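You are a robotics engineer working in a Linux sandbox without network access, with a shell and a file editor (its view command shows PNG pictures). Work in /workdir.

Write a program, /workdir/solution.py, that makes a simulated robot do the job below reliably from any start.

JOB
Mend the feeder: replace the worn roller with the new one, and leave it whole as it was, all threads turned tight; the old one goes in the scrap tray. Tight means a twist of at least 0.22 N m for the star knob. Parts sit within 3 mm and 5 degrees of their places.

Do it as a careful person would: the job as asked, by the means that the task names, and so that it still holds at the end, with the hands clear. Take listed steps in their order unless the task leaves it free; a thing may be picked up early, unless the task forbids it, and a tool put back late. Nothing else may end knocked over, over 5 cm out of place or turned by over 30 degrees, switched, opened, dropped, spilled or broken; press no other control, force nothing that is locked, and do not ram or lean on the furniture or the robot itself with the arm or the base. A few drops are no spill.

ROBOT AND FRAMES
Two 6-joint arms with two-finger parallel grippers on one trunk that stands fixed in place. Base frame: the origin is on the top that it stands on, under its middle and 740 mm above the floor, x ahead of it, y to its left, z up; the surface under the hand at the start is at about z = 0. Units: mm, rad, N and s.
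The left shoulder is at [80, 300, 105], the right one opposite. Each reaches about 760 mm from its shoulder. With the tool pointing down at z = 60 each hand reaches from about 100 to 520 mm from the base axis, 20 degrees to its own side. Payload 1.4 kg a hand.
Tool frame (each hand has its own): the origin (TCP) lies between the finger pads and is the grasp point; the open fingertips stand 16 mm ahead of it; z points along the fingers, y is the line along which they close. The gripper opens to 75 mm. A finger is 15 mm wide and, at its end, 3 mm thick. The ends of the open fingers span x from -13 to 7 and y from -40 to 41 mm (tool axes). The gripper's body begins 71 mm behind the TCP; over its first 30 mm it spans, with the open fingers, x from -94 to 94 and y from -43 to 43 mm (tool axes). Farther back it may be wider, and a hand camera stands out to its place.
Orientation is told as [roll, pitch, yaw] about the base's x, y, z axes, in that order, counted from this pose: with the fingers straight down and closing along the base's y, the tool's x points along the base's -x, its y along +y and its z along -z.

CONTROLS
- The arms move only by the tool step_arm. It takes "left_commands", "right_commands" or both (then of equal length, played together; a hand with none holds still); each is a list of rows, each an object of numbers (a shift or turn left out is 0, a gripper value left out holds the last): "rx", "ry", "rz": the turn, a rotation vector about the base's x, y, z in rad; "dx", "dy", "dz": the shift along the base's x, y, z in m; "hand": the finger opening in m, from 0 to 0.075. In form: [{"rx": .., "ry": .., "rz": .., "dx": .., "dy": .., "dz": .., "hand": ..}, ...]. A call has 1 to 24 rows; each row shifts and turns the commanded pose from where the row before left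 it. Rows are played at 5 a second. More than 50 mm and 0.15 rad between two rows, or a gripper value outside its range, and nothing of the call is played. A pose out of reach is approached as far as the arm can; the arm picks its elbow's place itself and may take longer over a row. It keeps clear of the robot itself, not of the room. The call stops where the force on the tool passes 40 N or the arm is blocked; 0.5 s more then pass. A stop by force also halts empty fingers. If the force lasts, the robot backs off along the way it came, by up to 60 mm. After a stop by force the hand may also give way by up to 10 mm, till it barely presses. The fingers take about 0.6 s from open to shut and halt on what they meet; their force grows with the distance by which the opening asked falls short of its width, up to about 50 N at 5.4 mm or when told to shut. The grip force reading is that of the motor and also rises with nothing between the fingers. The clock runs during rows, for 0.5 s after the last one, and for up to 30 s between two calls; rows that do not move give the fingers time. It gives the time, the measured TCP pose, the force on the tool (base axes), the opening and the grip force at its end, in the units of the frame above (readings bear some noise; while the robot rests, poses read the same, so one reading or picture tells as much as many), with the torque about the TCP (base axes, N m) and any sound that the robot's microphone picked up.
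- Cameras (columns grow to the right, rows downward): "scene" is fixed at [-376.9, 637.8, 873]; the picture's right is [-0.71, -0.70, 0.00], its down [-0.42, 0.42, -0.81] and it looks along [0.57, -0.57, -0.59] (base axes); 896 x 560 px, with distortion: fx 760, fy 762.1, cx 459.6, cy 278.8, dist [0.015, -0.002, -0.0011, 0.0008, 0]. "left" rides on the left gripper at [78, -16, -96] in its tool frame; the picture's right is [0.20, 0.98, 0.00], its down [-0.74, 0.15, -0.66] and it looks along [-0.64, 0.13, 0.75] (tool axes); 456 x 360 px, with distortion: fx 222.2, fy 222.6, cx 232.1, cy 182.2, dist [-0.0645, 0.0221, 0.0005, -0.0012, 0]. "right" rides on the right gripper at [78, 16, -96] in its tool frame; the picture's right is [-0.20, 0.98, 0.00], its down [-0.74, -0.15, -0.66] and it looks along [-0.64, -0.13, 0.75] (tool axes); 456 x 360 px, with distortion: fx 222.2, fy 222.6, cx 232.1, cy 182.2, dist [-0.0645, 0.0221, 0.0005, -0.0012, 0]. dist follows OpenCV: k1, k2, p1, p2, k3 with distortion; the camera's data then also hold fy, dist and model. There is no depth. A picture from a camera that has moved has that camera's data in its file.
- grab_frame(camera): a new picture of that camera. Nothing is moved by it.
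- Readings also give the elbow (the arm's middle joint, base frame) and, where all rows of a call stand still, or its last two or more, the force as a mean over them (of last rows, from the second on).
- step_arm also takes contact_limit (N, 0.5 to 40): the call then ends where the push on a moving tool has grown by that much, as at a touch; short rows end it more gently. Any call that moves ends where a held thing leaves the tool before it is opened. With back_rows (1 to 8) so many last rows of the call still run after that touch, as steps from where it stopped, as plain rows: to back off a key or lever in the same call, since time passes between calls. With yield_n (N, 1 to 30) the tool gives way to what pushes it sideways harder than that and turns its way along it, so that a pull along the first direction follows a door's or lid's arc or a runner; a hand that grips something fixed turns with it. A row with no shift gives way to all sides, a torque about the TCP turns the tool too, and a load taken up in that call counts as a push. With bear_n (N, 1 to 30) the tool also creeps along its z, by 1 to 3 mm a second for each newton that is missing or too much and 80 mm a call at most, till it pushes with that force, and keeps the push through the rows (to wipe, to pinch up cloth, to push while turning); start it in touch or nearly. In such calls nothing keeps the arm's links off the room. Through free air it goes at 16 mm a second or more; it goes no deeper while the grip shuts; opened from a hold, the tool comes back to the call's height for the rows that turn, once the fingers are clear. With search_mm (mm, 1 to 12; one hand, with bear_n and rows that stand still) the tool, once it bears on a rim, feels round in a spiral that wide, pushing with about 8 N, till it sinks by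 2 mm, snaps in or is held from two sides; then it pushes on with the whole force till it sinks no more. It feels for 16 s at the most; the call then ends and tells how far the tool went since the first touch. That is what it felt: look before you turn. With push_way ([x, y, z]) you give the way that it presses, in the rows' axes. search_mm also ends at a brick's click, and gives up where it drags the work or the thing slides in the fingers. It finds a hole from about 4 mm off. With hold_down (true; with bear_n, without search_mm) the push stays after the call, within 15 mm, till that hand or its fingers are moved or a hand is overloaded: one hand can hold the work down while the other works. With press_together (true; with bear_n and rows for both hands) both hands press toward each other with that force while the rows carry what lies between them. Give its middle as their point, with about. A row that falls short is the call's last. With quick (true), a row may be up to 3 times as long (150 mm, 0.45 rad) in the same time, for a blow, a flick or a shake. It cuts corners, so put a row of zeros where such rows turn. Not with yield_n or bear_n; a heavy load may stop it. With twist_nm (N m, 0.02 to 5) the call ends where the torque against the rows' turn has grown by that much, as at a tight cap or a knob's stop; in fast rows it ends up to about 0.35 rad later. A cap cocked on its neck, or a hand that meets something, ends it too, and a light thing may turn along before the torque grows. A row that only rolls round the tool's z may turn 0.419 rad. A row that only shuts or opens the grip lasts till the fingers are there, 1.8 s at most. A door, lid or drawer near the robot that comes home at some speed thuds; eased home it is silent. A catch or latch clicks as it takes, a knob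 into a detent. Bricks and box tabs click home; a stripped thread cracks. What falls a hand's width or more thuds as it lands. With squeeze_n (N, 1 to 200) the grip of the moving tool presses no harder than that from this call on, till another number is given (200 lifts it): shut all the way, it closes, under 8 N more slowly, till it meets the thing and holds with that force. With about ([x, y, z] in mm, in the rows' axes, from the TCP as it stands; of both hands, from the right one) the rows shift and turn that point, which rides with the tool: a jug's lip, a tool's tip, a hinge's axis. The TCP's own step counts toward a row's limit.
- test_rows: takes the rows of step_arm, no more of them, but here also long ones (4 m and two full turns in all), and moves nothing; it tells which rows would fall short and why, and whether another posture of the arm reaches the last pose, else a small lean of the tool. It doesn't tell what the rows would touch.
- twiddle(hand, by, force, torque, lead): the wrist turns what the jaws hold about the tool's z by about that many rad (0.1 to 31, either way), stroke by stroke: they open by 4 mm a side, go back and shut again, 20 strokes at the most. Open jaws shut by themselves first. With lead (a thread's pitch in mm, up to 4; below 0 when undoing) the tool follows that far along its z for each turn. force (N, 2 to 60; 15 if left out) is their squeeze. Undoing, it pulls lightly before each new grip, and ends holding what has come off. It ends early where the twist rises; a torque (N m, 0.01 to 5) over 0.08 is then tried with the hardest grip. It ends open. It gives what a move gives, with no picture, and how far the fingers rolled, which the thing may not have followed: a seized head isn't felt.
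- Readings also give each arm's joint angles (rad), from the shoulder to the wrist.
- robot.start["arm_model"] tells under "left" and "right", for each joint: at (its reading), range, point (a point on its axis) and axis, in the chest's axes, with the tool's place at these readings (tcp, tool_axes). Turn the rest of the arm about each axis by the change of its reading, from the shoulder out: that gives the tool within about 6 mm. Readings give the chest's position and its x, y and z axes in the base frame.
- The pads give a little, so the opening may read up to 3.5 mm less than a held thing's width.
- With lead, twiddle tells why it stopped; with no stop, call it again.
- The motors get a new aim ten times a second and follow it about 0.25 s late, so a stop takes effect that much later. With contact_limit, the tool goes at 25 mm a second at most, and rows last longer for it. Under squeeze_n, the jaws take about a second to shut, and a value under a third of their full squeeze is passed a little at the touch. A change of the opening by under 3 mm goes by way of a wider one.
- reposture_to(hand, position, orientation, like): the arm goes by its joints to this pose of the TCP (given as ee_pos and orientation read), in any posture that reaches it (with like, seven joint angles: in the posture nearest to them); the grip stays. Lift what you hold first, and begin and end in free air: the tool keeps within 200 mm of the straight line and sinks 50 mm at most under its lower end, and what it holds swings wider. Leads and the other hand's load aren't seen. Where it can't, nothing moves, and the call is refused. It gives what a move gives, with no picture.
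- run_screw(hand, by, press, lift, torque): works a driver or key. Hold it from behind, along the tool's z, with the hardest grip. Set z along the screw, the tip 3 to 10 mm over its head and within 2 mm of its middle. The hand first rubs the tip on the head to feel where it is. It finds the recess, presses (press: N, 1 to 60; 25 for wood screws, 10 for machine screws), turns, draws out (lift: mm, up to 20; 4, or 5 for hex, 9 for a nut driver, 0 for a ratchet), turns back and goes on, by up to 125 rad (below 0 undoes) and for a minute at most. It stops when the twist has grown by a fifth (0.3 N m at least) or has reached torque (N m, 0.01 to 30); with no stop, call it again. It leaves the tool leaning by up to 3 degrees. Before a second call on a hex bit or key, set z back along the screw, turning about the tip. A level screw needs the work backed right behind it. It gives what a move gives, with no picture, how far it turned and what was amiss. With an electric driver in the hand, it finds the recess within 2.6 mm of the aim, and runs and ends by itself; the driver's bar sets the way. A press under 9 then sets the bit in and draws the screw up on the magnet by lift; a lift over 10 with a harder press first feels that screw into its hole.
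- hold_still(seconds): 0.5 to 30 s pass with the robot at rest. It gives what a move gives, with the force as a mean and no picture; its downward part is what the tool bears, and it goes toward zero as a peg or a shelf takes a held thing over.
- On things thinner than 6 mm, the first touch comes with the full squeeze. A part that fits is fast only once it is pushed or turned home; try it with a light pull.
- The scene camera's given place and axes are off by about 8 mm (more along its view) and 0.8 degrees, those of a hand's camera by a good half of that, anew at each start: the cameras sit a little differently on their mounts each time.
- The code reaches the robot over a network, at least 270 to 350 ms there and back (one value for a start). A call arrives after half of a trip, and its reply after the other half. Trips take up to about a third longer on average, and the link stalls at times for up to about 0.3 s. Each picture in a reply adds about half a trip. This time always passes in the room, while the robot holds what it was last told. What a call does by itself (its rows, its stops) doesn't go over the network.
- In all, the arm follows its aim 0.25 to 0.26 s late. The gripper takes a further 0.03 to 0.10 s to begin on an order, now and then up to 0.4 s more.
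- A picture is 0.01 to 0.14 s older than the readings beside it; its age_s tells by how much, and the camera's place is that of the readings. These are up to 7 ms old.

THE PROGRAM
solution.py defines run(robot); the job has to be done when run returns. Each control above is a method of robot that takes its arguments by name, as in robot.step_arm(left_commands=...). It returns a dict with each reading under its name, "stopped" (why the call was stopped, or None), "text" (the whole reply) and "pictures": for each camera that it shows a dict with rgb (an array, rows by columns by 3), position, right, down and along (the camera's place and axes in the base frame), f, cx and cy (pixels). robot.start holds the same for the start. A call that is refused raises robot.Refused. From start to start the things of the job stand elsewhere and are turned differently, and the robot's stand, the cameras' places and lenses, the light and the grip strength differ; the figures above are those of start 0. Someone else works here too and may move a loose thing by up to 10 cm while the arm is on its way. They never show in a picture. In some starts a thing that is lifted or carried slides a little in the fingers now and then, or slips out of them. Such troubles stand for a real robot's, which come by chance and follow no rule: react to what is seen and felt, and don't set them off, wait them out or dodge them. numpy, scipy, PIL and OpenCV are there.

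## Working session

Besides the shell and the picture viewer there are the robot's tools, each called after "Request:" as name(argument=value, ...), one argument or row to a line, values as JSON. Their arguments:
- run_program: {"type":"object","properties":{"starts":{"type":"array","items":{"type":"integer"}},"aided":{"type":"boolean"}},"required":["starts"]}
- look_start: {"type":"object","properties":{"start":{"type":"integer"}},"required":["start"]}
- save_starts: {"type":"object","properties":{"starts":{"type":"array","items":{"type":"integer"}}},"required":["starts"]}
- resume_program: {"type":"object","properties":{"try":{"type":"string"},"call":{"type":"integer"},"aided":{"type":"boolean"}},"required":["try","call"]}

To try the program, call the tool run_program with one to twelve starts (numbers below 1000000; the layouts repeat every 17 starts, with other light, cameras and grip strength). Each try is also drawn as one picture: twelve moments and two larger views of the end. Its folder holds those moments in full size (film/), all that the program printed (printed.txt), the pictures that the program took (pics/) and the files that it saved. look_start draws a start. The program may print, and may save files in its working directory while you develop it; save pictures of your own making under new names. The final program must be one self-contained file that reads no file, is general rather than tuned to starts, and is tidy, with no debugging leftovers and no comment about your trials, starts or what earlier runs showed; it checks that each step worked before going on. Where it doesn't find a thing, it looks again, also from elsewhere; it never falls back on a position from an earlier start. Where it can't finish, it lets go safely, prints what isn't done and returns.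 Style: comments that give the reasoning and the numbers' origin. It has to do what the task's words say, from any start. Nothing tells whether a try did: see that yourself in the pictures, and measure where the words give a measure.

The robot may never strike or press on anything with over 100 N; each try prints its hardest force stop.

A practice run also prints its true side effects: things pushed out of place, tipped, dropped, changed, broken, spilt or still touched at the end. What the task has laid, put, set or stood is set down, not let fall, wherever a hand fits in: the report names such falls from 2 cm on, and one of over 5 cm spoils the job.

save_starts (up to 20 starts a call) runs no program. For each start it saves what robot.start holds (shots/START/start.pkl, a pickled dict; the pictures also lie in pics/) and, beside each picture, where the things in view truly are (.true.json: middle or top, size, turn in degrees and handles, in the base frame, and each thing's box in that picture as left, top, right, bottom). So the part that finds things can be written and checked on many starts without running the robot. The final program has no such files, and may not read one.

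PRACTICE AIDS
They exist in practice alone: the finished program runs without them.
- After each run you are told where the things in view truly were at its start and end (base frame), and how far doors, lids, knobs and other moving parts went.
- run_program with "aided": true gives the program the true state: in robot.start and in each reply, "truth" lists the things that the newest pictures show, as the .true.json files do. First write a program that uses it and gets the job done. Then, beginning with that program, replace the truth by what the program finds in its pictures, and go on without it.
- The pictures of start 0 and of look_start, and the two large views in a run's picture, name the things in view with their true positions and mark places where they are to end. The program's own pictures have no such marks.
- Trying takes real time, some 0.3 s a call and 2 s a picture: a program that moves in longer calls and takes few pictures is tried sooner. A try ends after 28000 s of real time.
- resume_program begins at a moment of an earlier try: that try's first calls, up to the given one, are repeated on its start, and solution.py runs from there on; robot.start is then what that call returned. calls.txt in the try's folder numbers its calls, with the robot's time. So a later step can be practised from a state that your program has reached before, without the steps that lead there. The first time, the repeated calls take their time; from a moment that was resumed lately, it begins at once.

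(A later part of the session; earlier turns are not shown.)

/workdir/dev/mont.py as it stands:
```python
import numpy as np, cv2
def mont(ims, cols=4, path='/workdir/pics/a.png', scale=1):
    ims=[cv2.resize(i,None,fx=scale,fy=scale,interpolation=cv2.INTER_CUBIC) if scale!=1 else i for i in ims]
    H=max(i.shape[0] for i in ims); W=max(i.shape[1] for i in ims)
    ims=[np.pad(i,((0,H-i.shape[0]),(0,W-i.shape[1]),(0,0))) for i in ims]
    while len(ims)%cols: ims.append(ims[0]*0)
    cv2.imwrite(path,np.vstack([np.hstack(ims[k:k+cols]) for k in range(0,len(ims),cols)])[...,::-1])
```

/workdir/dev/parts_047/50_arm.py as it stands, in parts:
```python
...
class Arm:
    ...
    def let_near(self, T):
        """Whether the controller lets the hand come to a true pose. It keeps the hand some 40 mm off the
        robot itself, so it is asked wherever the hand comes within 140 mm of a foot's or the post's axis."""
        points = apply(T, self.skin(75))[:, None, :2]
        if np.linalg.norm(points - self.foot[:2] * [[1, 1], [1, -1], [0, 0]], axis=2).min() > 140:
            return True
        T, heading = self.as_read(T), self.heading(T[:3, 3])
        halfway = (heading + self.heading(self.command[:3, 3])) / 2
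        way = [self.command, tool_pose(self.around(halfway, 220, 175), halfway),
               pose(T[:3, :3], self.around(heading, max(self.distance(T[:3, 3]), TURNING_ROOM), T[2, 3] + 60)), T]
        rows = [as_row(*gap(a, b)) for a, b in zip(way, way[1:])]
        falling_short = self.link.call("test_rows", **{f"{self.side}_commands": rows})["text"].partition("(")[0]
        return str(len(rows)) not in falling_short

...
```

Request:
run_program(
  starts=[212,213,214,215,216,217,218,219,220,221,222,223],
)

```text
start 212: the program ran to its end; ended at 762 s after 307 calls; force stops 0; side effects: none; picture: runs/047_start212/film.png
truly, at the start (base frame, mm): rubber roller middle [320.0, 360.0, 43.0], turned -90.0 degrees; brass collar middle [320.0, 360.0, 73.0], turned -90.0 degrees; new roller middle [211.0, 426.0, 21.0], turned 131.0 degrees; brass collar middle [320.0, 300.0, 73.0], turned -90.0 degrees; rubber roller middle [320.0, 240.0, 43.0], turned -90.0 degrees; brass collar middle [320.0, 240.0, 73.0], turned -90.0 degrees; bridge bar middle [320.0, 300.0, 90.0], turned -90.0 degrees; star knob middle [320.0, 415.0, 110.0], turned -90.0 degrees; star knob middle [320.0, 185.0, 110.0], turned -90.0 degrees; worn roller middle [320.0, 300.0, 43.0], turned -90.0 degrees; scrap tray top [223.0, 20.0, 4.0], turned -50.0 degrees; leaflet middle [516.0, 328.0, 133.0], turned -73.0 degrees; edge band roll middle [650.0, -200.0, 11.0], turned -65.0 degrees; scrap tray middle [223.0, 20.0, 18.0], turned -50.0 degrees
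truly, at the end (base frame, mm): rubber roller middle [320.0, 360.0, 43.0], turned -90.0 degrees; brass collar middle [320.0, 360.0, 73.0], turned -90.0 degrees; new roller middle [320.0, 300.0, 43.0], turned -4.0 degrees; brass collar middle [320.0, 300.0, 73.0], turned 143.0 degrees; rubber roller middle [320.0, 240.0, 43.0], turned -90.0 degrees; brass collar middle [320.0, 240.0, 73.0], turned -90.0 degrees; bridge bar middle [320.0, 299.0, 90.0], turned -90.0 degrees; star knob middle [320.0, 415.0, 110.0], turned -38.0 degrees; star knob middle [320.0, 185.0, 110.0], turned -26.0 degrees; worn roller middle [220.0, 24.0, 25.0], turned 136.0 degrees; leaflet middle [516.0, 328.0, 133.0], turned -73.0 degrees
done: take off the left knob
done: take off the right knob
done: take off the bar
the collar slipped out of the fingers
the left hand has no clear way to [-65. 415. 111.]
done: take off the collar
done: put the worn roller in the scrap tray
done: put on the new roller
done: put on the collar
done: put on the bar
the right knob was not where it had been
done: put on the right knob
done: put on the left knob

start 213: the program ran to its end; ended at 665 s after 262 calls; force stops 0; side effects: none; picture: runs/047_start213/film.png
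truly, at the start (base frame, mm): rubber roller middle [320.0, 360.0, 43.0], turned -90.0 degrees; brass collar middle [320.0, 360.0, 73.0], turned -90.0 degrees; new roller middle [134.0, 441.0, 21.0], turned 156.0 degrees; brass collar middle [320.0, 300.0, 73.0], turned -90.0 degrees; rubber roller middle [320.0, 240.0, 43.0], turned -90.0 degrees; brass collar middle [320.0, 240.0, 73.0], turned -90.0 degrees; bridge bar middle [320.0, 300.0, 90.0], turned -90.0 degrees; star knob middle [320.0, 415.0, 110.0], turned -90.0 degrees; star knob middle [320.0, 185.0, 110.0], turned -90.0 degrees; worn roller middle [320.0, 300.0, 43.0], turned -90.0 degrees; leaflet middle [620.0, 294.0, 133.0], turned -93.0 degrees; edge band roll middle [650.0, -200.0, 11.0], turned -65.0 degrees; scrap tray middle [155.0, 48.0, 18.0], turned -67.0 degrees
truly, at the end (base frame, mm): rubber roller middle [320.0, 360.0, 43.0], turned -90.0 degrees; brass collar middle [320.0, 360.0, 73.0], turned -90.0 degrees; new roller middle [320.0, 300.0, 43.0], turned -5.0 degrees; brass collar middle [320.0, 300.0, 73.0], turned -73.0 degrees; rubber roller middle [320.0, 240.0, 43.0], turned -90.0 degrees; brass collar middle [320.0, 240.0, 73.0], turned -90.0 degrees; bridge bar middle [320.0, 299.0, 90.0], turned -90.0 degrees; star knob middle [320.0, 415.0, 110.0], turned -39.0 degrees; star knob middle [320.0, 185.0, 110.0], turned -25.0 degrees; worn roller middle [153.0, 53.0, 25.0], turned 121.0 degrees
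done: take off the left knob
done: take off the right knob
done: take off the bar
done: take off the collar
done: put the worn roller in the scrap tray
done: put on the new roller
done: put on the collar
done: put on the bar
done: put on the right knob
done: put on the left knob

start 214: the program ran to its end; ended at 746 s after 301 calls; force stops 0; side effects: none; picture: runs/047_start214/film.png
truly, at the start (base frame, mm): rubber roller middle [370.0, 110.0, 43.0], turned -90.0 degrees; new roller middle [354.0, 341.0, 21.0], turned 130.0 degrees; rubber roller middle [370.0, -10.0, 43.0], turned -90.0 degrees; bridge bar middle [370.0, 50.0, 90.0], turned -90.0 degrees; star knob middle [370.0, 165.0, 110.0], turned -90.0 degrees; star knob middle [370.0, -65.0, 110.0], turned -90.0 degrees; worn roller middle [370.0, 50.0, 43.0], turned -90.0 degrees; scrap tray top [209.0, -226.0, 4.0], turned -54.0 degrees; scrap tray middle [209.0, -226.0, 18.0], turned -54.0 degrees; leaflet middle [623.0, 18.0, 133.0], turned -86.0 degrees; edge band roll middle [700.0, -450.0, 11.0], turned -65.0 degrees
truly, at the end (base frame, mm): rubber roller middle [370.0, 110.0, 43.0], turned -90.0 degrees; brass collar middle [370.0, 110.0, 73.0], turned -90.0 degrees; new roller middle [370.0, 50.0, 43.0], turned -154.0 degrees; brass collar middle [370.0, 50.0, 73.0], turned -63.0 degrees; rubber roller middle [370.0, -10.0, 43.0], turned -90.0 degrees; brass collar middle [370.0, -10.0, 73.0], turned -90.0 degrees; bridge bar middle [369.0, 51.0, 90.0], turned -90.0 degrees; star knob middle [370.0, 165.0, 110.0], turned -27.0 degrees; star knob middle [370.0, -65.0, 110.0], turned -29.0 degrees; worn roller middle [208.0, -221.0, 25.0], turned -105.0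 degrees; scrap tray top [209.0, -227.0, 4.0], turned -54.0 degrees; scrap tray middle [209.0, -227.0, 18.0], turned -54.0 degrees
done: take off the left knob
done: take off the right knob
done: take off the bar
done: take off the collar
done: put the worn roller in the scrap tray
done: put on the new roller
done: put on the collar
done: put on the bar
done: put on the right knob
done: put on the left knob

start 215: the program ran to its end; ended at 649 s after 261 calls; force stops 0; side effects: none; picture: runs/047_start215/film.png
truly, at the start (base frame, mm): rubber roller middle [320.0, 260.0, 43.0], turned -90.0 degrees; brass collar middle [320.0, 260.0, 73.0], turned -90.0 degrees; new roller middle [255.0, 461.0, 21.0], turned -178.0 degrees; brass collar middle [320.0, 200.0, 73.0], turned -90.0 degrees; rubber roller middle [320.0, 140.0, 43.0], turned -90.0 degrees; brass collar middle [320.0, 140.0, 73.0], turned -90.0 degrees; bridge bar middle [320.0, 200.0, 90.0], turned -90.0 degrees; star knob middle [320.0, 315.0, 110.0], turned -90.0 degrees; star knob middle [320.0, 85.0, 110.0], turned -90.0 degrees; worn roller middle [320.0, 200.0, 43.0], turned -90.0 degrees; scrap tray top [275.0, -47.0, 4.0], turned -104.0 degrees; edge band roll middle [650.0, -300.0, 11.0], turned -65.0 degrees; scrap tray middle [275.0, -47.0, 18.0], turned -104.0 degrees; leaflet middle [597.0, 171.0, 133.0], turned -109.0 degrees
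truly, at the end (base frame, mm): rubber roller middle [320.0, 260.0, 43.0], turned -90.0 degrees; brass collar middle [320.0, 260.0, 73.0], turned -90.0 degrees; new roller middle [320.0, 200.0, 43.0], turned 51.0 degrees; brass collar middle [320.0, 200.0, 73.0], turned -107.0 degrees; rubber roller middle [320.0, 140.0, 43.0], turned -90.0 degrees; brass collar middle [320.0, 140.0, 73.0], turned -90.0 degrees; bridge bar middle [320.0, 201.0, 90.0], turned -90.0 degrees; star knob middle [320.0, 315.0, 110.0], turned 178.0 degrees; star knob middle [320.0, 85.0, 110.0], turned -43.0 degrees; worn roller middle [274.0, -45.0, 25.0], turned -76.0 degrees; scrap tray top [275.0, -47.0, 4.0], turned -104.0 degrees
done: take off the left knob
done: take off the right knob
done: take off the bar
done: take off the collar
done: put the worn roller in the scrap tray
done: put on the new roller
done: put on the collar
done: put on the bar
done: put on the right knob
done: put on the left knob

start 216: the program ran to its end; ended at 667 s after 269 calls; force stops 0; side effects: none; picture: runs/047_start216/film.png
truly, at the start (base frame, mm): rubber roller middle [320.0, 310.0, 43.0], turned -90.0 degrees; brass collar middle [320.0, 310.0, 73.0], turned -90.0 degrees; new roller middle [201.0, 410.0, 21.0], turned 174.0 degrees; brass collar middle [320.0, 250.0, 73.0], turned -90.0 degrees; rubber roller middle [320.0, 190.0, 43.0], turned -90.0 degrees; brass collar middle [320.0, 190.0, 73.0], turned -90.0 degrees; bridge bar middle [320.0, 250.0, 90.0], turned -90.0 degrees; star knob middle [320.0, 365.0, 110.0], turned -90.0 degrees; star knob middle [320.0, 135.0, 110.0], turned -90.0 degrees; worn roller middle [320.0, 250.0, 43.0], turned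 -90.0 degrees; scrap tray top [319.0, -23.0, 4.0], turned -110.0 degrees; leaflet middle [618.0, 187.0, 133.0], turned -103.0 degrees; edge band roll middle [650.0, -250.0, 11.0], turned -65.0 degrees; scrap tray middle [319.0, -23.0, 18.0], turned -110.0 degrees
truly, at the end (base frame, mm): rubber roller middle [320.0, 310.0, 43.0], turned -90.0 degrees; brass collar middle [320.0, 310.0, 73.0], turned -90.0 degrees; new roller middle [320.0, 250.0, 43.0], turned 40.0 degrees; brass collar middle [320.0, 250.0, 73.0], turned -91.0 degrees; rubber roller middle [320.0, 190.0, 43.0], turned -90.0 degrees; brass collar middle [320.0, 190.0, 73.0], turned -90.0 degrees; bridge bar middle [319.0, 250.0, 90.0], turned -90.0 degrees; star knob middle [320.0, 365.0, 110.0], turned -47.0 degrees; star knob middle [320.0, 135.0, 110.0], turned -35.0 degrees; worn roller middle [317.0, -22.0, 25.0], turned -58.0 degrees; scrap tray top [319.0, -23.0, 4.0], turned -110.0 degrees
done: take off the left knob
done: take off the right knob
done: take off the bar
done: take off the collar
done: put the worn roller in the scrap tray
done: put on the new roller
done: put on the collar
done: put on the bar
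done: put on the right knob
done: put on the left knob

start 217: the program ran to its end; ended at 682 s after 275 calls; force stops 0; side effects: none; picture: runs/047_start217/film.png
truly, at the start (base frame, mm): rubber roller middle [370.0, 210.0, 43.0], turned -90.0 degrees; brass collar middle [370.0, 210.0, 73.0], turned -90.0 degrees; new roller middle [215.0, 49.0, 21.0], turned 145.0 degrees; rubber roller middle [370.0, 90.0, 43.0], turned -90.0 degrees; bridge bar middle [370.0, 150.0, 90.0], turned -90.0 degrees; star knob middle [370.0, 265.0, 110.0], turned -90.0 degrees; star knob middle [370.0, 35.0, 110.0], turned -90.0 degrees; worn roller middle [370.0, 150.0, 43.0], turned -90.0 degrees; leaflet middle [594.0, 168.0, 133.0], turned -86.0 degrees; scrap tray middle [223.0, -136.0, 18.0], turned -71.0 degrees; edge band roll middle [700.0, -350.0, 11.0], turned -65.0 degrees
truly, at the end (base frame, mm): rubber roller middle [370.0, 210.0, 43.0], turned -90.0 degrees; brass collar middle [370.0, 210.0, 73.0], turned -90.0 degrees; new roller middle [370.0, 150.0, 43.0], turned 113.0 degrees; brass collar middle [370.0, 150.0, 73.0], turned -47.0 degrees; rubber roller middle [370.0, 90.0, 43.0], turned -90.0 degrees; bridge bar middle [370.0, 149.0, 90.0], turned -90.0 degrees; star knob middle [370.0, 265.0, 110.0], turned -9.0 degrees; star knob middle [370.0, 35.0, 110.0], turned -106.0 degrees; worn roller middle [219.0, -136.0, 25.0], turned -14.0 degrees; scrap tray top [223.0, -136.0, 4.0], turned -71.0 degrees; scrap tray middle [223.0, -136.0, 18.0], turned -71.0 degrees
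done: take off the left knob
done: take off the right knob
done: take off the bar
done: take off the collar
done: put the worn roller in the scrap tray
done: put on the new roller
done: put on the collar
done: put on the bar
done: put on the right knob
done: put on the left knob

start 218: the program ran to its end; ended at 759 s after 299 calls; force stops 0; side effects: none; picture: runs/047_start218/film.png
truly, at the start (base frame, mm): rubber roller middle [370.0, 110.0, 43.0], turned -90.0 degrees; new roller middle [273.0, 200.0, 21.0], turned -72.0 degrees; rubber roller middle [370.0, -10.0, 43.0], turned -90.0 degrees; bridge bar middle [370.0, 50.0, 90.0], turned -90.0 degrees; star knob middle [370.0, 165.0, 110.0], turned -90.0 degrees; star knob middle [370.0, -65.0, 110.0], turned -90.0 degrees; worn roller middle [370.0, 50.0, 43.0], turned -90.0 degrees; scrap tray top [416.0, -234.0, 4.0], turned -66.0 degrees; scrap tray middle [416.0, -234.0, 18.0], turned -66.0 degrees; leaflet middle [667.0, 106.0, 133.0], turned -88.0 degrees; edge band roll middle [700.0, -450.0, 11.0], turned -65.0 degrees
truly, at the end (base frame, mm): rubber roller middle [370.0, 110.0, 43.0], turned -90.0 degrees; brass collar middle [370.0, 110.0, 73.0], turned -90.0 degrees; new roller middle [370.0, 50.0, 43.0], turned 76.0 degrees; brass collar middle [370.0, 50.0, 73.0], turned -61.0 degrees; rubber roller middle [370.0, -10.0, 43.0], turned -90.0 degrees; brass collar middle [370.0, -10.0, 73.0], turned -90.0 degrees; bridge bar middle [369.0, 51.0, 90.0], turned -90.0 degrees; star knob middle [370.0, 165.0, 110.0], turned -27.0 degrees; star knob middle [370.0, -65.0, 110.0], turned -27.0 degrees; worn roller middle [419.0, -233.0, 25.0], turned -136.0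 degrees; scrap tray top [416.0, -234.0, 4.0], turned -66.0 degrees; scrap tray middle [416.0, -234.0, 18.0], turned -66.0 degrees
done: take off the left knob
done: take off the right knob
done: take off the bar
done: take off the collar
done: put the worn roller in the scrap tray
done: put on the new roller
done: put on the collar
done: put on the bar
done: put on the right knob
done: put on the left knob

start 219: the program ran to its end; ended at 2010 s after 1720 calls; force stops 0; side effects: none; picture: runs/047_start219/film.png
truly, at the start (base frame, mm): rubber roller middle [370.0, 210.0, 43.0], turned -90.0 degrees; new roller middle [196.0, 204.0, 21.0], turned -132.0 degrees; rubber roller middle [370.0, 90.0, 43.0], turned -90.0 degrees; bridge bar middle [370.0, 150.0, 90.0], turned -90.0 degrees; star knob middle [370.0, 265.0, 110.0], turned -90.0 degrees; star knob middle [370.0, 35.0, 110.0], turned -90.0 degrees; worn roller middle [370.0, 150.0, 43.0], turned -90.0 degrees; scrap tray top [293.0, -160.0, 4.0], turned -82.0 degrees; leaflet middle [579.0, 223.0, 133.0], turned -100.0 degrees; scrap tray middle [293.0, -160.0, 18.0], turned -82.0 degrees; edge band roll middle [700.0, -350.0, 11.0], turned -65.0 degrees
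truly, at the end (base frame, mm): rubber roller middle [370.0, 210.0, 43.0], turned -90.0 degrees; brass collar middle [370.0, 210.0, 73.0], turned -90.0 degrees; new roller middle [370.0, 150.0, 43.0], turned 169.0 degrees; brass collar middle [370.0, 150.0, 73.0], turned -91.0 degrees; rubber roller middle [370.0, 90.0, 43.0], turned -90.0 degrees; brass collar middle [370.0, 90.0, 73.0], turned -90.0 degrees; bridge bar middle [369.0, 151.0, 90.0], turned -90.0 degrees; star knob middle [370.0, 265.0, 110.0], turned -7.0 degrees; star knob middle [370.0, 35.0, 110.0], turned -77.0 degrees; worn roller middle [292.0, -157.0, 25.0], turned -83.0 degrees; scrap tray top [293.0, -160.0, 4.0], turned -82.0 degrees; scrap tray middle [293.0, -160.0, 18.0], turned -82.0 degrees
done: take off the left knob
done: take off the right knob
the bar slipped out of the fingers
the bar slipped out of the fingers
done: take off the bar
done: take off the collar
the worn roller slipped out of the fingers
done: put the worn roller in the scrap tray
done: put on the new roller
done: put on the collar
no grip on the bar suits where it has to go
no grip on the bar suits where it has to go
no grip on the bar suits where it has to go
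the bar slipped out of the fingers
done: put on the bar
done: put on the right knob
done: put on the left knob

start 220: the program ran to its end; ended at 701 s after 282 calls; force stops 0; side effects: none; picture: runs/047_start220/film.png
truly, at the start (base frame, mm): rubber roller middle [370.0, 260.0, 43.0], turned -90.0 degrees; brass collar middle [370.0, 260.0, 73.0], turned -90.0 degrees; new roller middle [236.0, 478.0, 21.0], turned -41.0 degrees; brass collar middle [370.0, 200.0, 73.0], turned -90.0 degrees; rubber roller middle [370.0, 140.0, 43.0], turned -90.0 degrees; brass collar middle [370.0, 140.0, 73.0], turned -90.0 degrees; bridge bar middle [370.0, 200.0, 90.0], turned -90.0 degrees; star knob middle [370.0, 315.0, 110.0], turned -90.0 degrees; star knob middle [370.0, 85.0, 110.0], turned -90.0 degrees; worn roller middle [370.0, 200.0, 43.0], turned -90.0 degrees; scrap tray top [264.0, -119.0, 4.0], turned -123.0 degrees; scrap tray middle [264.0, -119.0, 18.0], turned -123.0 degrees; leaflet middle [594.0, 131.0, 133.0], turned -92.0 degrees; edge band roll middle [700.0, -300.0, 11.0], turned -65.0 degrees
truly, at the end (base frame, mm): rubber roller middle [370.0, 260.0, 43.0], turned -90.0 degrees; brass collar middle [370.0, 260.0, 73.0], turned -90.0 degrees; new roller middle [370.0, 200.0, 43.0], turned -175.0 degrees; brass collar middle [370.0, 200.0, 73.0], turned -89.0 degrees; rubber roller middle [370.0, 140.0, 43.0], turned -90.0 degrees; brass collar middle [370.0, 140.0, 73.0], turned -90.0 degrees; bridge bar middle [370.0, 199.0, 90.0], turned -90.0 degrees; star knob middle [370.0, 315.0, 110.0], turned -66.0 degrees; star knob middle [370.0, 85.0, 110.0], turned -37.0 degrees; worn roller middle [265.0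, -120.0, 25.0], turned -44.0 degrees; scrap tray top [264.0, -119.0, 4.0], turned -123.0 degrees; scrap tray middle [264.0, -119.0, 18.0], turned -123.0 degrees
done: take off the left knob
done: take off the right knob
done: take off the bar
done: take off the collar
done: put the worn roller in the scrap tray
done: put on the new roller
done: put on the collar
done: put on the bar
done: put on the right knob
done: put on the left knob

start 221: the program ran to its end; ended at 764 s after 309 calls; force stops 0; side effects: none; picture: runs/047_start221/film.png
truly, at the start (base frame, mm): rubber roller middle [370.0, 10.0, 43.0], turned -90.0 degrees; brass collar middle [370.0, 10.0, 73.0], turned -90.0 degrees; new roller middle [387.0, 272.0, 21.0], turned 31.0 degrees; brass collar middle [370.0, -50.0, 73.0], turned -90.0 degrees; rubber roller middle [370.0, -110.0, 43.0], turned -90.0 degrees; brass collar middle [370.0, -110.0, 73.0], turned -90.0 degrees; bridge bar middle [370.0, -50.0, 90.0], turned -90.0 degrees; star knob middle [370.0, 65.0, 110.0], turned -90.0 degrees; star knob middle [370.0, -165.0, 110.0], turned -90.0 degrees; worn roller middle [370.0, -50.0, 43.0], turned -90.0 degrees; scrap tray top [395.0, -341.0, 4.0], turned -115.0 degrees; scrap tray middle [395.0, -341.0, 18.0], turned -115.0 degrees; leaflet middle [655.0, -90.0, 133.0], turned -72.0 degrees; edge band roll middle [700.0, -550.0, 11.0], turned -65.0 degrees
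truly, at the end (base frame, mm): rubber roller middle [370.0, 10.0, 43.0], turned -90.0 degrees; brass collar middle [370.0, 10.0, 73.0], turned -90.0 degrees; new roller middle [370.0, -50.0, 43.0], turned -44.0 degrees; brass collar middle [370.0, -50.0, 73.0], turned 60.0 degrees; rubber roller middle [370.0, -110.0, 43.0], turned -90.0 degrees; brass collar middle [370.0, -110.0, 73.0], turned -90.0 degrees; bridge bar middle [370.0, -50.0, 90.0], turned -90.0 degrees; star knob middle [370.0, 65.0, 110.0], turned -39.0 degrees; star knob middle [370.0, -165.0, 110.0], turned -37.0 degrees; worn roller middle [395.0, -342.0, 25.0], turned -165.0 degrees; scrap tray top [395.0, -341.0, 4.0], turned -115.0 degrees; scrap tray middle [395.0, -341.0, 18.0], turned -115.0 degrees
done: take off the left knob
done: take off the right knob
done: take off the bar
done: take off the collar
done: put the worn roller in the scrap tray
done: put on the new roller
done: put on the collar
done: put on the bar
done: put on the right knob
done: put on the left knob

start 222: the program ran to its end; ended at 737 s after 297 calls; force stops 0; side effects: none; picture: runs/047_start222/film.png
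truly, at the start (base frame, mm): rubber roller middle [370.0, 110.0, 43.0], turned -90.0 degrees; brass collar middle [370.0, 110.0, 73.0], turned -90.0 degrees; new roller middle [203.0, 98.0, 21.0], turned 67.0 degrees; brass collar middle [370.0, 50.0, 73.0], turned -90.0 degrees; rubber roller middle [370.0, -10.0, 43.0], turned -90.0 degrees; brass collar middle [370.0, -10.0, 73.0], turned -90.0 degrees; bridge bar middle [370.0, 50.0, 90.0], turned -90.0 degrees; star knob middle [370.0, 165.0, 110.0], turned -90.0 degrees; star knob middle [370.0, -65.0, 110.0], turned -90.0 degrees; worn roller middle [370.0, 50.0, 43.0], turned -90.0 degrees; scrap tray top [246.0, -147.0, 4.0], turned -125.0 degrees; scrap tray middle [246.0, -147.0, 18.0], turned -125.0 degrees; leaflet middle [617.0, 115.0, 133.0], turned -94.0 degrees; edge band roll middle [700.0, -450.0, 11.0], turned -65.0 degrees
truly, at the end (base frame, mm): rubber roller middle [370.0, 110.0, 43.0], turned -90.0 degrees; brass collar middle [370.0, 110.0, 73.0], turned -90.0 degrees; new roller middle [370.0, 50.0, 43.0], turned -160.0 degrees; brass collar middle [370.0, 50.0, 73.0], turned -133.0 degrees; rubber roller middle [370.0, -10.0, 43.0], turned -90.0 degrees; brass collar middle [370.0, -10.0, 73.0], turned -90.0 degrees; bridge bar middle [370.0, 51.0, 90.0], turned -90.0 degrees; star knob middle [370.0, 165.0, 110.0], turned -26.0 degrees; star knob middle [370.0, -65.0, 110.0], turned -26.0 degrees; scrap tray middle [246.0, -147.0, 18.0], turned -125.0 degrees
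done: take off the left knob
done: take off the right knob
done: take off the bar
done: take off the collar
done: put the worn roller in the scrap tray
done: put on the new roller
done: put on the collar
done: put on the bar
done: put on the right knob
done: put on the left knob

start 223: the program ran to its end; ended at 694 s after 279 calls; force stops 0; side effects: none; picture: runs/047_start223/film.png
truly, at the start (base frame, mm): rubber roller middle [370.0, 360.0, 43.0], turned -90.0 degrees; brass collar middle [370.0, 360.0, 73.0], turned -90.0 degrees; new roller middle [324.0, 503.0, 21.0], turned 179.0 degrees; brass collar middle [370.0, 300.0, 73.0], turned -90.0 degrees; rubber roller middle [370.0, 240.0, 43.0], turned -90.0 degrees; brass collar middle [370.0, 240.0, 73.0], turned -90.0 degrees; bridge bar middle [370.0, 300.0, 90.0], turned -90.0 degrees; star knob middle [370.0, 415.0, 110.0], turned -90.0 degrees; star knob middle [370.0, 185.0, 110.0], turned -90.0 degrees; worn roller middle [370.0, 300.0, 43.0], turned -90.0 degrees; scrap tray top [226.0, 122.0, 4.0], turned -62.0 degrees; scrap tray middle [226.0, 122.0, 18.0], turned -62.0 degrees; leaflet middle [668.0, 259.0, 133.0], turned -86.0 degrees; edge band roll middle [700.0, -200.0, 11.0], turned -65.0 degrees
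truly, at the end (base frame, mm): rubber roller middle [370.0, 360.0, 43.0], turned -90.0 degrees; brass collar middle [370.0, 360.0, 73.0], turned -90.0 degrees; new roller middle [370.0, 300.0, 43.0], turned 55.0 degrees; brass collar middle [370.0, 300.0, 73.0], turned 140.0 degrees; rubber roller middle [370.0, 240.0, 43.0], turned -90.0 degrees; brass collar middle [370.0, 240.0, 73.0], turned -90.0 degrees; bridge bar middle [370.0, 299.0, 90.0], turned -90.0 degrees; star knob middle [370.0, 415.0, 110.0], turned -41.0 degrees; star knob middle [370.0, 185.0, 110.0], turned -18.0 degrees; worn roller middle [225.0, 124.0, 25.0], turned 151.0 degrees; scrap tray top [226.0, 122.0, 4.0], turned -62.0 degrees; scrap tray middle [226.0, 122.0, 18.0], turned -62.0 degrees
done: take off the left knob
done: take off the right knob
done: take off the bar
done: take off the collar
done: put the worn roller in the scrap tray
done: put on the new roller
done: put on the collar
done: put on the bar
done: put on the right knob
done: put on the left knob
```

View /workdir/runs/047_start219/film.png

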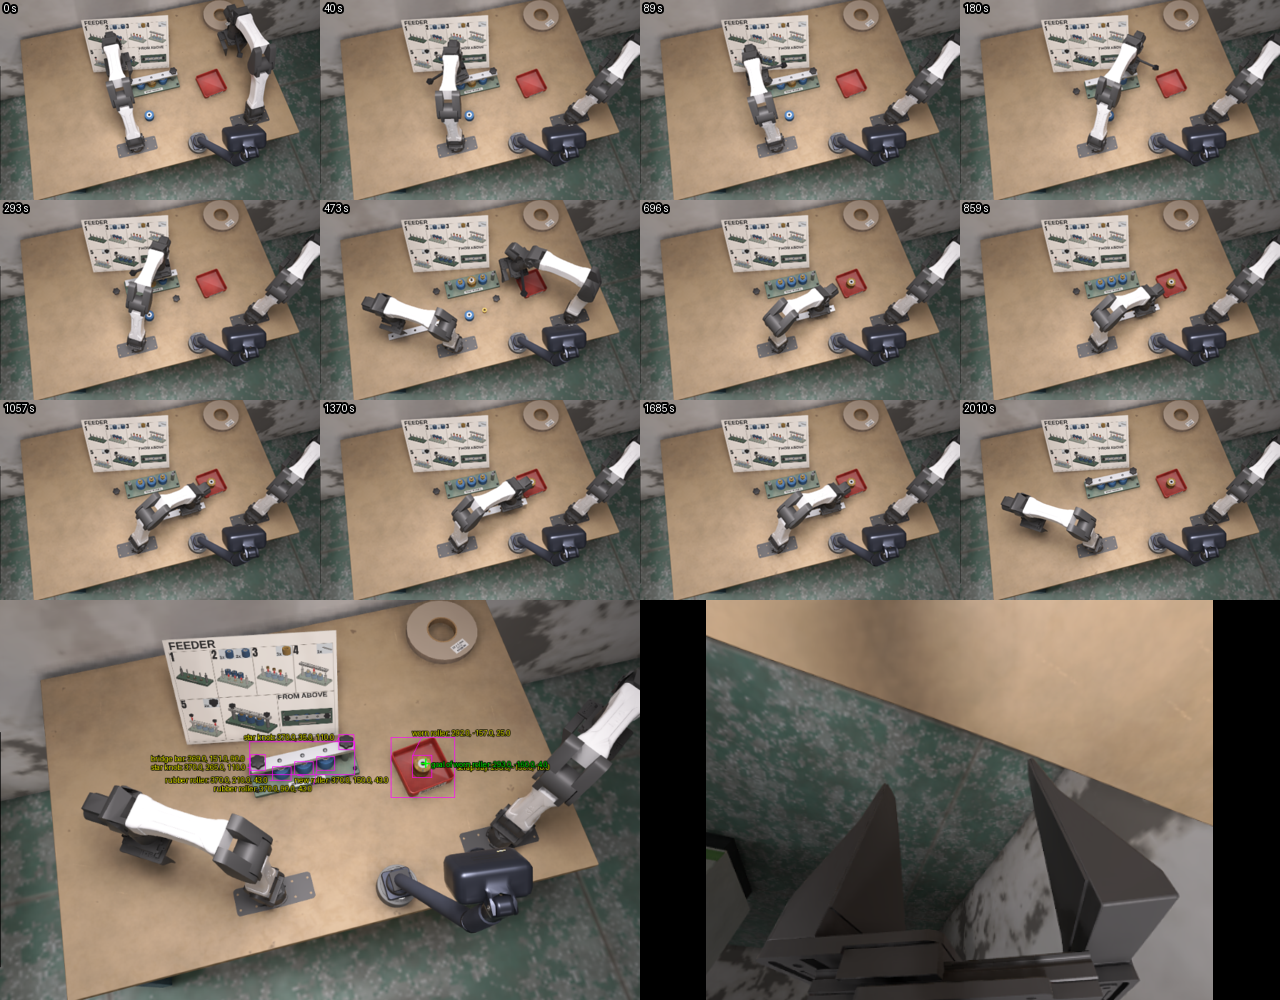

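```bash
cd /workdir; ls runs/047_start219 runs/047_start219/film; ls runs/047_start219/pics | wc -l; head -c 1500 runs/047_start219/calls.txt; awk '{print $3}' runs/047_start219/calls.txt | sort | uniq -c | sort -rn | head; cat /tmp/v.py
```

```text
runs/047_start219:
calls.txt
film
film.png
pics
printed.txt
solution.py

runs/047_start219/film:
00_0s.png
01_40s.png
02_89s.png
03_180s.png
04_293s.png
05_473s.png
06_696s.png
07_859s.png
08_1057s.png
09_1370s.png
10_1685s.png
11_2010s.png
474
1 1.7 s step_arm
2 5.7 s step_arm
3 7.2 s step_arm
4 11.2 s step_arm
5 11.5 s grab_frame
6 15.3 s step_arm
7 15.7 s grab_frame
8 17.4 s step_arm
9 17.7 s grab_frame
10 22.8 s step_arm
11 23.1 s grab_frame
12 26.5 s step_arm
13 26.8 s grab_frame
14 31.6 s step_arm
15 32.0 s grab_frame
16 33.0 s grab_frame
17 37.6 s step_arm
18 38.0 s grab_frame
19 39.6 s step_arm
20 39.9 s grab_frame
21 41.5 s step_arm
22 47.1 s step_arm
23 53.5 s step_arm
24 60.1 s step_arm
25 65.9 s step_arm
26 71.8 s step_arm
27 77.6 s step_arm
28 83.4 s step_arm
29 89.2 s step_arm
30 95.0 s step_arm
31 100.8 s step_arm
32 106.8 s step_arm
33 108.1 s step_arm
34 109.2 s step_arm
35 115.0 s step_arm
36 116.2 s step_arm
37 117.3 s step_arm
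38 123.1 s step_arm
39 124.3 s step_arm
40 124.7 s grab_frame
41 128.1 s step_arm
42 128.4 s grab_frame
43 133.4 s step_arm
44 134.8 s step_arm
45 135.9 s step_arm
46 137.2 s step_arm
47 139.1 s step_arm
48 139.4 s grab_frame
49 145.8 s step_arm
50 146.2 s grab_frame
51 148.5 s step_arm
52 148.9 s grab_frame
53 150.4 s step_arm
54 151.5 s step_arm
55 156.8 s step_arm
56 162.5 s step_arm
57 168.7 s step_arm
58 174.6 s step_arm
59 180.3 s step_arm
60 186.2 s step_arm
61 191.9 s step_arm
62 197.9 s step_arm
63 204.2 s step_arm
64 210.3 s step_arm
65 216.1 s step_arm
66 221.9 s step_arm
67 223.2 s step_arm
68 224.3 s step_arm
69 230.1 s step_arm
70 231.6 s step_arm
71 231.9 s grab_frame
72 238.2 s step_arm
73 238.6 s grab_frame
74 243.6 s step_arm
75 245.1 s step_arm
76 246.1 s   1720 s
import sys,cv2,glob
sys.path.insert(0,'/workdir/dev')
from mont import mont
run=sys.argv[1]; ims=[]
for n in sys.argv[3:]:
    f=sorted(glob.glob(f'/workdir/runs/{run}/pics/{int(n):03d}_*.png'))[0]
    im=cv2.imread(f)[...,::-1].copy()
    if im.shape[1]>500: im=cv2.resize(im,(456,285))
    cv2.putText(im,n,(5,20),0,0.6,(255,255,0),2); ims.append(im)
mont(ims,4,path=sys.argv[2])
```

```bash
cd /workdir; grep -c test_rows runs/047_start219/calls.txt; awk '{print $4}' runs/047_start219/calls.txt | sort | uniq -c; ls runs/047_start219/pics | grep png | tr '\n' ' ' | cut -c1-4000; awk '$2>630 && $2<790' runs/047_start219/calls.txt | tr '\n' ';' | sed 's/ s / /g; s/step_arm/S/g; s/grab_frame/G/g; s/test_rows/T/g'
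```

```text
878
    234 grab_frame
    608 step_arm
    878 test_rows
000_left.png 000_right.png 000_scene.png 007_scene.png 009_left.png 012_left.png 015_left.png 017_left.png 020_left.png 021_scene.png 023_left.png 026_left.png 059_left.png 061_left.png 068_left.png 071_left.png 073_left.png 099_left.png 1016_left.png 1018_left.png 101_left.png 1026_left.png 1029_left.png 1035_left.png 1067_left.png 1069_left.png 1073_left.png 1076_left.png 1082_left.png 108_left.png 1115_left.png 1117_left.png 111_left.png 1124_left.png 1127_left.png 1133_left.png 113_left.png 1165_left.png 1167_left.png 1174_left.png 1177_left.png 1184_left.png 121_left.png 1220_left.png 1222_left.png 1226_left.png 1229_left.png 1235_left.png 1267_left.png 1269_left.png 1274_left.png 1278_left.png 1284_left.png 128_left.png 130_left.png 1316_left.png 1318_left.png 1325_left.png 1328_left.png 132_left.png 1334_left.png 135_left.png 1368_left.png 1370_left.png 1375_left.png 1378_left.png 137_left.png 1384_left.png 141_left.png 1420_left.png 1422_left.png 1428_left.png 1431_left.png 1437_left.png 143_left.png 1469_left.png 1471_left.png 1476_left.png 1479_left.png 1485_left.png 149_left.png 151_left.png 1521_left.png 1523_left.png 1527_left.png 1530_left.png 1536_left.png 153_left.png 156_left.png 1570_left.png 1572_left.png 1575_left.png 1579_left.png 1583_left.png 1585_left.png 1587_left.png 1589_left.png 158_left.png 1591_left.png 1593_left.png 1595_left.png 160_left.png 162_left.png 1654_left.png 1656_left.png 165_left.png 1661_left.png 1663_left.png 1669_left.png 1672_left.png 1674_left.png 1678_left.png 167_left.png 1681_left.png 1684_left.png 1686_left.png 1692_left.png 1694_left.png 1699_left.png 1701_left.png 1706_left.png 1711_left.png 1717_left.png 173_left.png 1742_left.png 1744_left.png 1746_left.png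 1752_left.png 1754_left.png 1758_left.png 175_left.png 1760_left.png 1786_left.png 182_left.png 185_left.png 187_left.png 191_left.png 194_left.png 200_left.png 203_left.png 205_left.png 215_left.png 218_right.png 220_right.png 225_right.png 227_right.png 230_right.png 232_right.png 234_right.png 236_right.png 241_left.png 243_left.png 245_left.png 247_left.png 251_left.png 254_left.png 260_left.png 263_left.png 265_left.png 269_left.png 272_left.png 275_left.png 282_left.png 284_left.png 289_left.png 292_left.png 297_left.png 304_left.png 306_left.png 312_left.png 317_left.png 323_left.png 355_left.png 357_left.png 362_left.png 365_left.png 371_left.png 395_left.png 397_left.png 401_left.png 405_left.png 411_left.png 443_left.png 445_left.png 451_left.png 454_left.png 460_left.png 492_left.png 494_left.png 502_left.png 505_left.png 511_left.png 545_left.png 547_left.png 552_left.png 556_left.png 562_left.png 594_left.png 596_left.png 600_left.png 603_left.png 610_left.png 642_left.png 644_left.png 651_left.png 654_left.png 660_left.png 697_left.png 699_left.png 705_left.png 708_left.png 714_left.png 751_left.png 753_left.png 759_left.png 762_left.png 768_left.png 804_left.png 806_left.png 813_left.png 816_left.png 822_left.png 858_left.png 860_left.png 865_left.png 868_left.png 875_left.png 911_left.png 913_left.png 919_left.png 922_left.png 928_left.png 965_left.png 967_left.png 971_left.png 974_left.png 980_left.png 
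273 633.4 S;274 634.8 S;275 636.1 S;276 637.4 S;277 639.3 S;278 639.7 G;279 640.9 T;280 641.2 T;281 641.6 T;282 642.0 T;283 642.4 T;284 642.7 T;285 643.1 T;286 643.5 T;287 643.8 T;288 644.2 T;289 644.6 T;290 644.9 T;291 645.3 T;292 645.7 T;293 646.0 T;294 646.4 T;295 646.8 T;296 647.2 T;297 647.5 T;298 647.9 T;299 648.3 T;300 648.6 T;301 649.0 T;302 649.5 T;303 649.8 T;304 650.2 T;305 650.6 T;306 651.0 T;307 651.4 T;308 651.8 T;309 653.3 S;310 653.6 G;311 657.6 S;312 657.9 G;313 659.6 S;314 661.4 S;315 663.3 S;316 663.7 G;317 664.4 T;318 666.4 S;319 666.8 G;320 670.4 S;321 671.8 S;322 672.9 S;323 674.2 S;324 676.1 S;325 676.5 G;326 677.4 T;327 677.8 T;328 678.1 T;329 678.5 T;330 679.0 T;331 679.3 T;332 679.7 T;333 680.1 T;334 680.5 T;335 680.9 T;336 681.2 T;337 681.6 T;338 682.0 T;339 682.3 T;340 682.7 T;341 683.1 T;342 683.5 T;343 683.8 T;344 684.2 T;345 684.6 T;346 685.0 T;347 685.3 T;348 686.8 S;349 687.2 G;350 690.9 S;351 691.2 G;352 692.9 S;353 694.1 S;354 696.1 S;355 696.5 G;356 697.1 T;357 699.1 S;358 699.5 G;359 703.2 S;360 704.6 S;361 705.8 S;362 707.0 S;363 709.0 S;364 709.3 G;365 710.4 T;366 710.8 T;367 711.2 T;368 711.5 T;369 711.9 T;370 712.3 T;371 712.6 T;372 713.0 T;373 713.4 T;374 713.8 T;375 714.2 T;376 714.6 T;377 714.9 T;378 715.3 T;379 715.7 T;380 716.0 T;381 716.4 T;382 716.8 T;383 717.2 T;384 717.5 T;385 717.9 T;386 718.3 T;387 718.6 T;388 719.0 T;389 719.4 T;390 719.8 T;391 720.1 T;392 720.5 T;393 720.9 T;394 721.3 T;395 722.8 S;396 723.2 G;397 727.2 S;398 727.5 G;399 729.4 S;400 730.5 S;401 732.2 S;402 734.2 S;403 734.6 G;404 735.3 T;405 737.2 S;406 737.6 G;407 741.1 S;408 742.6 S;409 743.7 S;410 745.0 S;411 746.9 S;412 747.3 G;413 748.3 T;414 748.7 T;415 749.1 T;416 749.4 T;417 749.8 T;418 750.2 T;419 750.5 T;420 750.9 T;421 751.2 T;422 751.6 T;423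 752.0 T;424 752.3 T;425 752.7 T;426 753.1 T;427 753.4 T;428 753.8 T;429 754.1 T;430 754.5 T;431 754.9 T;432 755.2 T;433 755.8 T;434 756.2 T;435 756.5 T;436 756.9 T;437 757.3 T;438 757.7 T;439 758.0 T;440 758.4 T;441 758.8 T;442 759.2 T;443 760.8 S;444 761.1 G;445 765.2 S;446 765.5 G;447 767.2 S;448 768.2 S;449 769.3 S;450 770.4 S;451 772.2 S;452 774.0 S;453 774.4 G;454 775.2 T;455 777.1 S;456 777.5 G;457 781.2 S;458 782.7 S;459 783.9 S;460 785.2 S;461 787.1 S;462 787.5 G;463 788.8 T;464 789.1 T;465 789.5 T;466 789.9 T;
```

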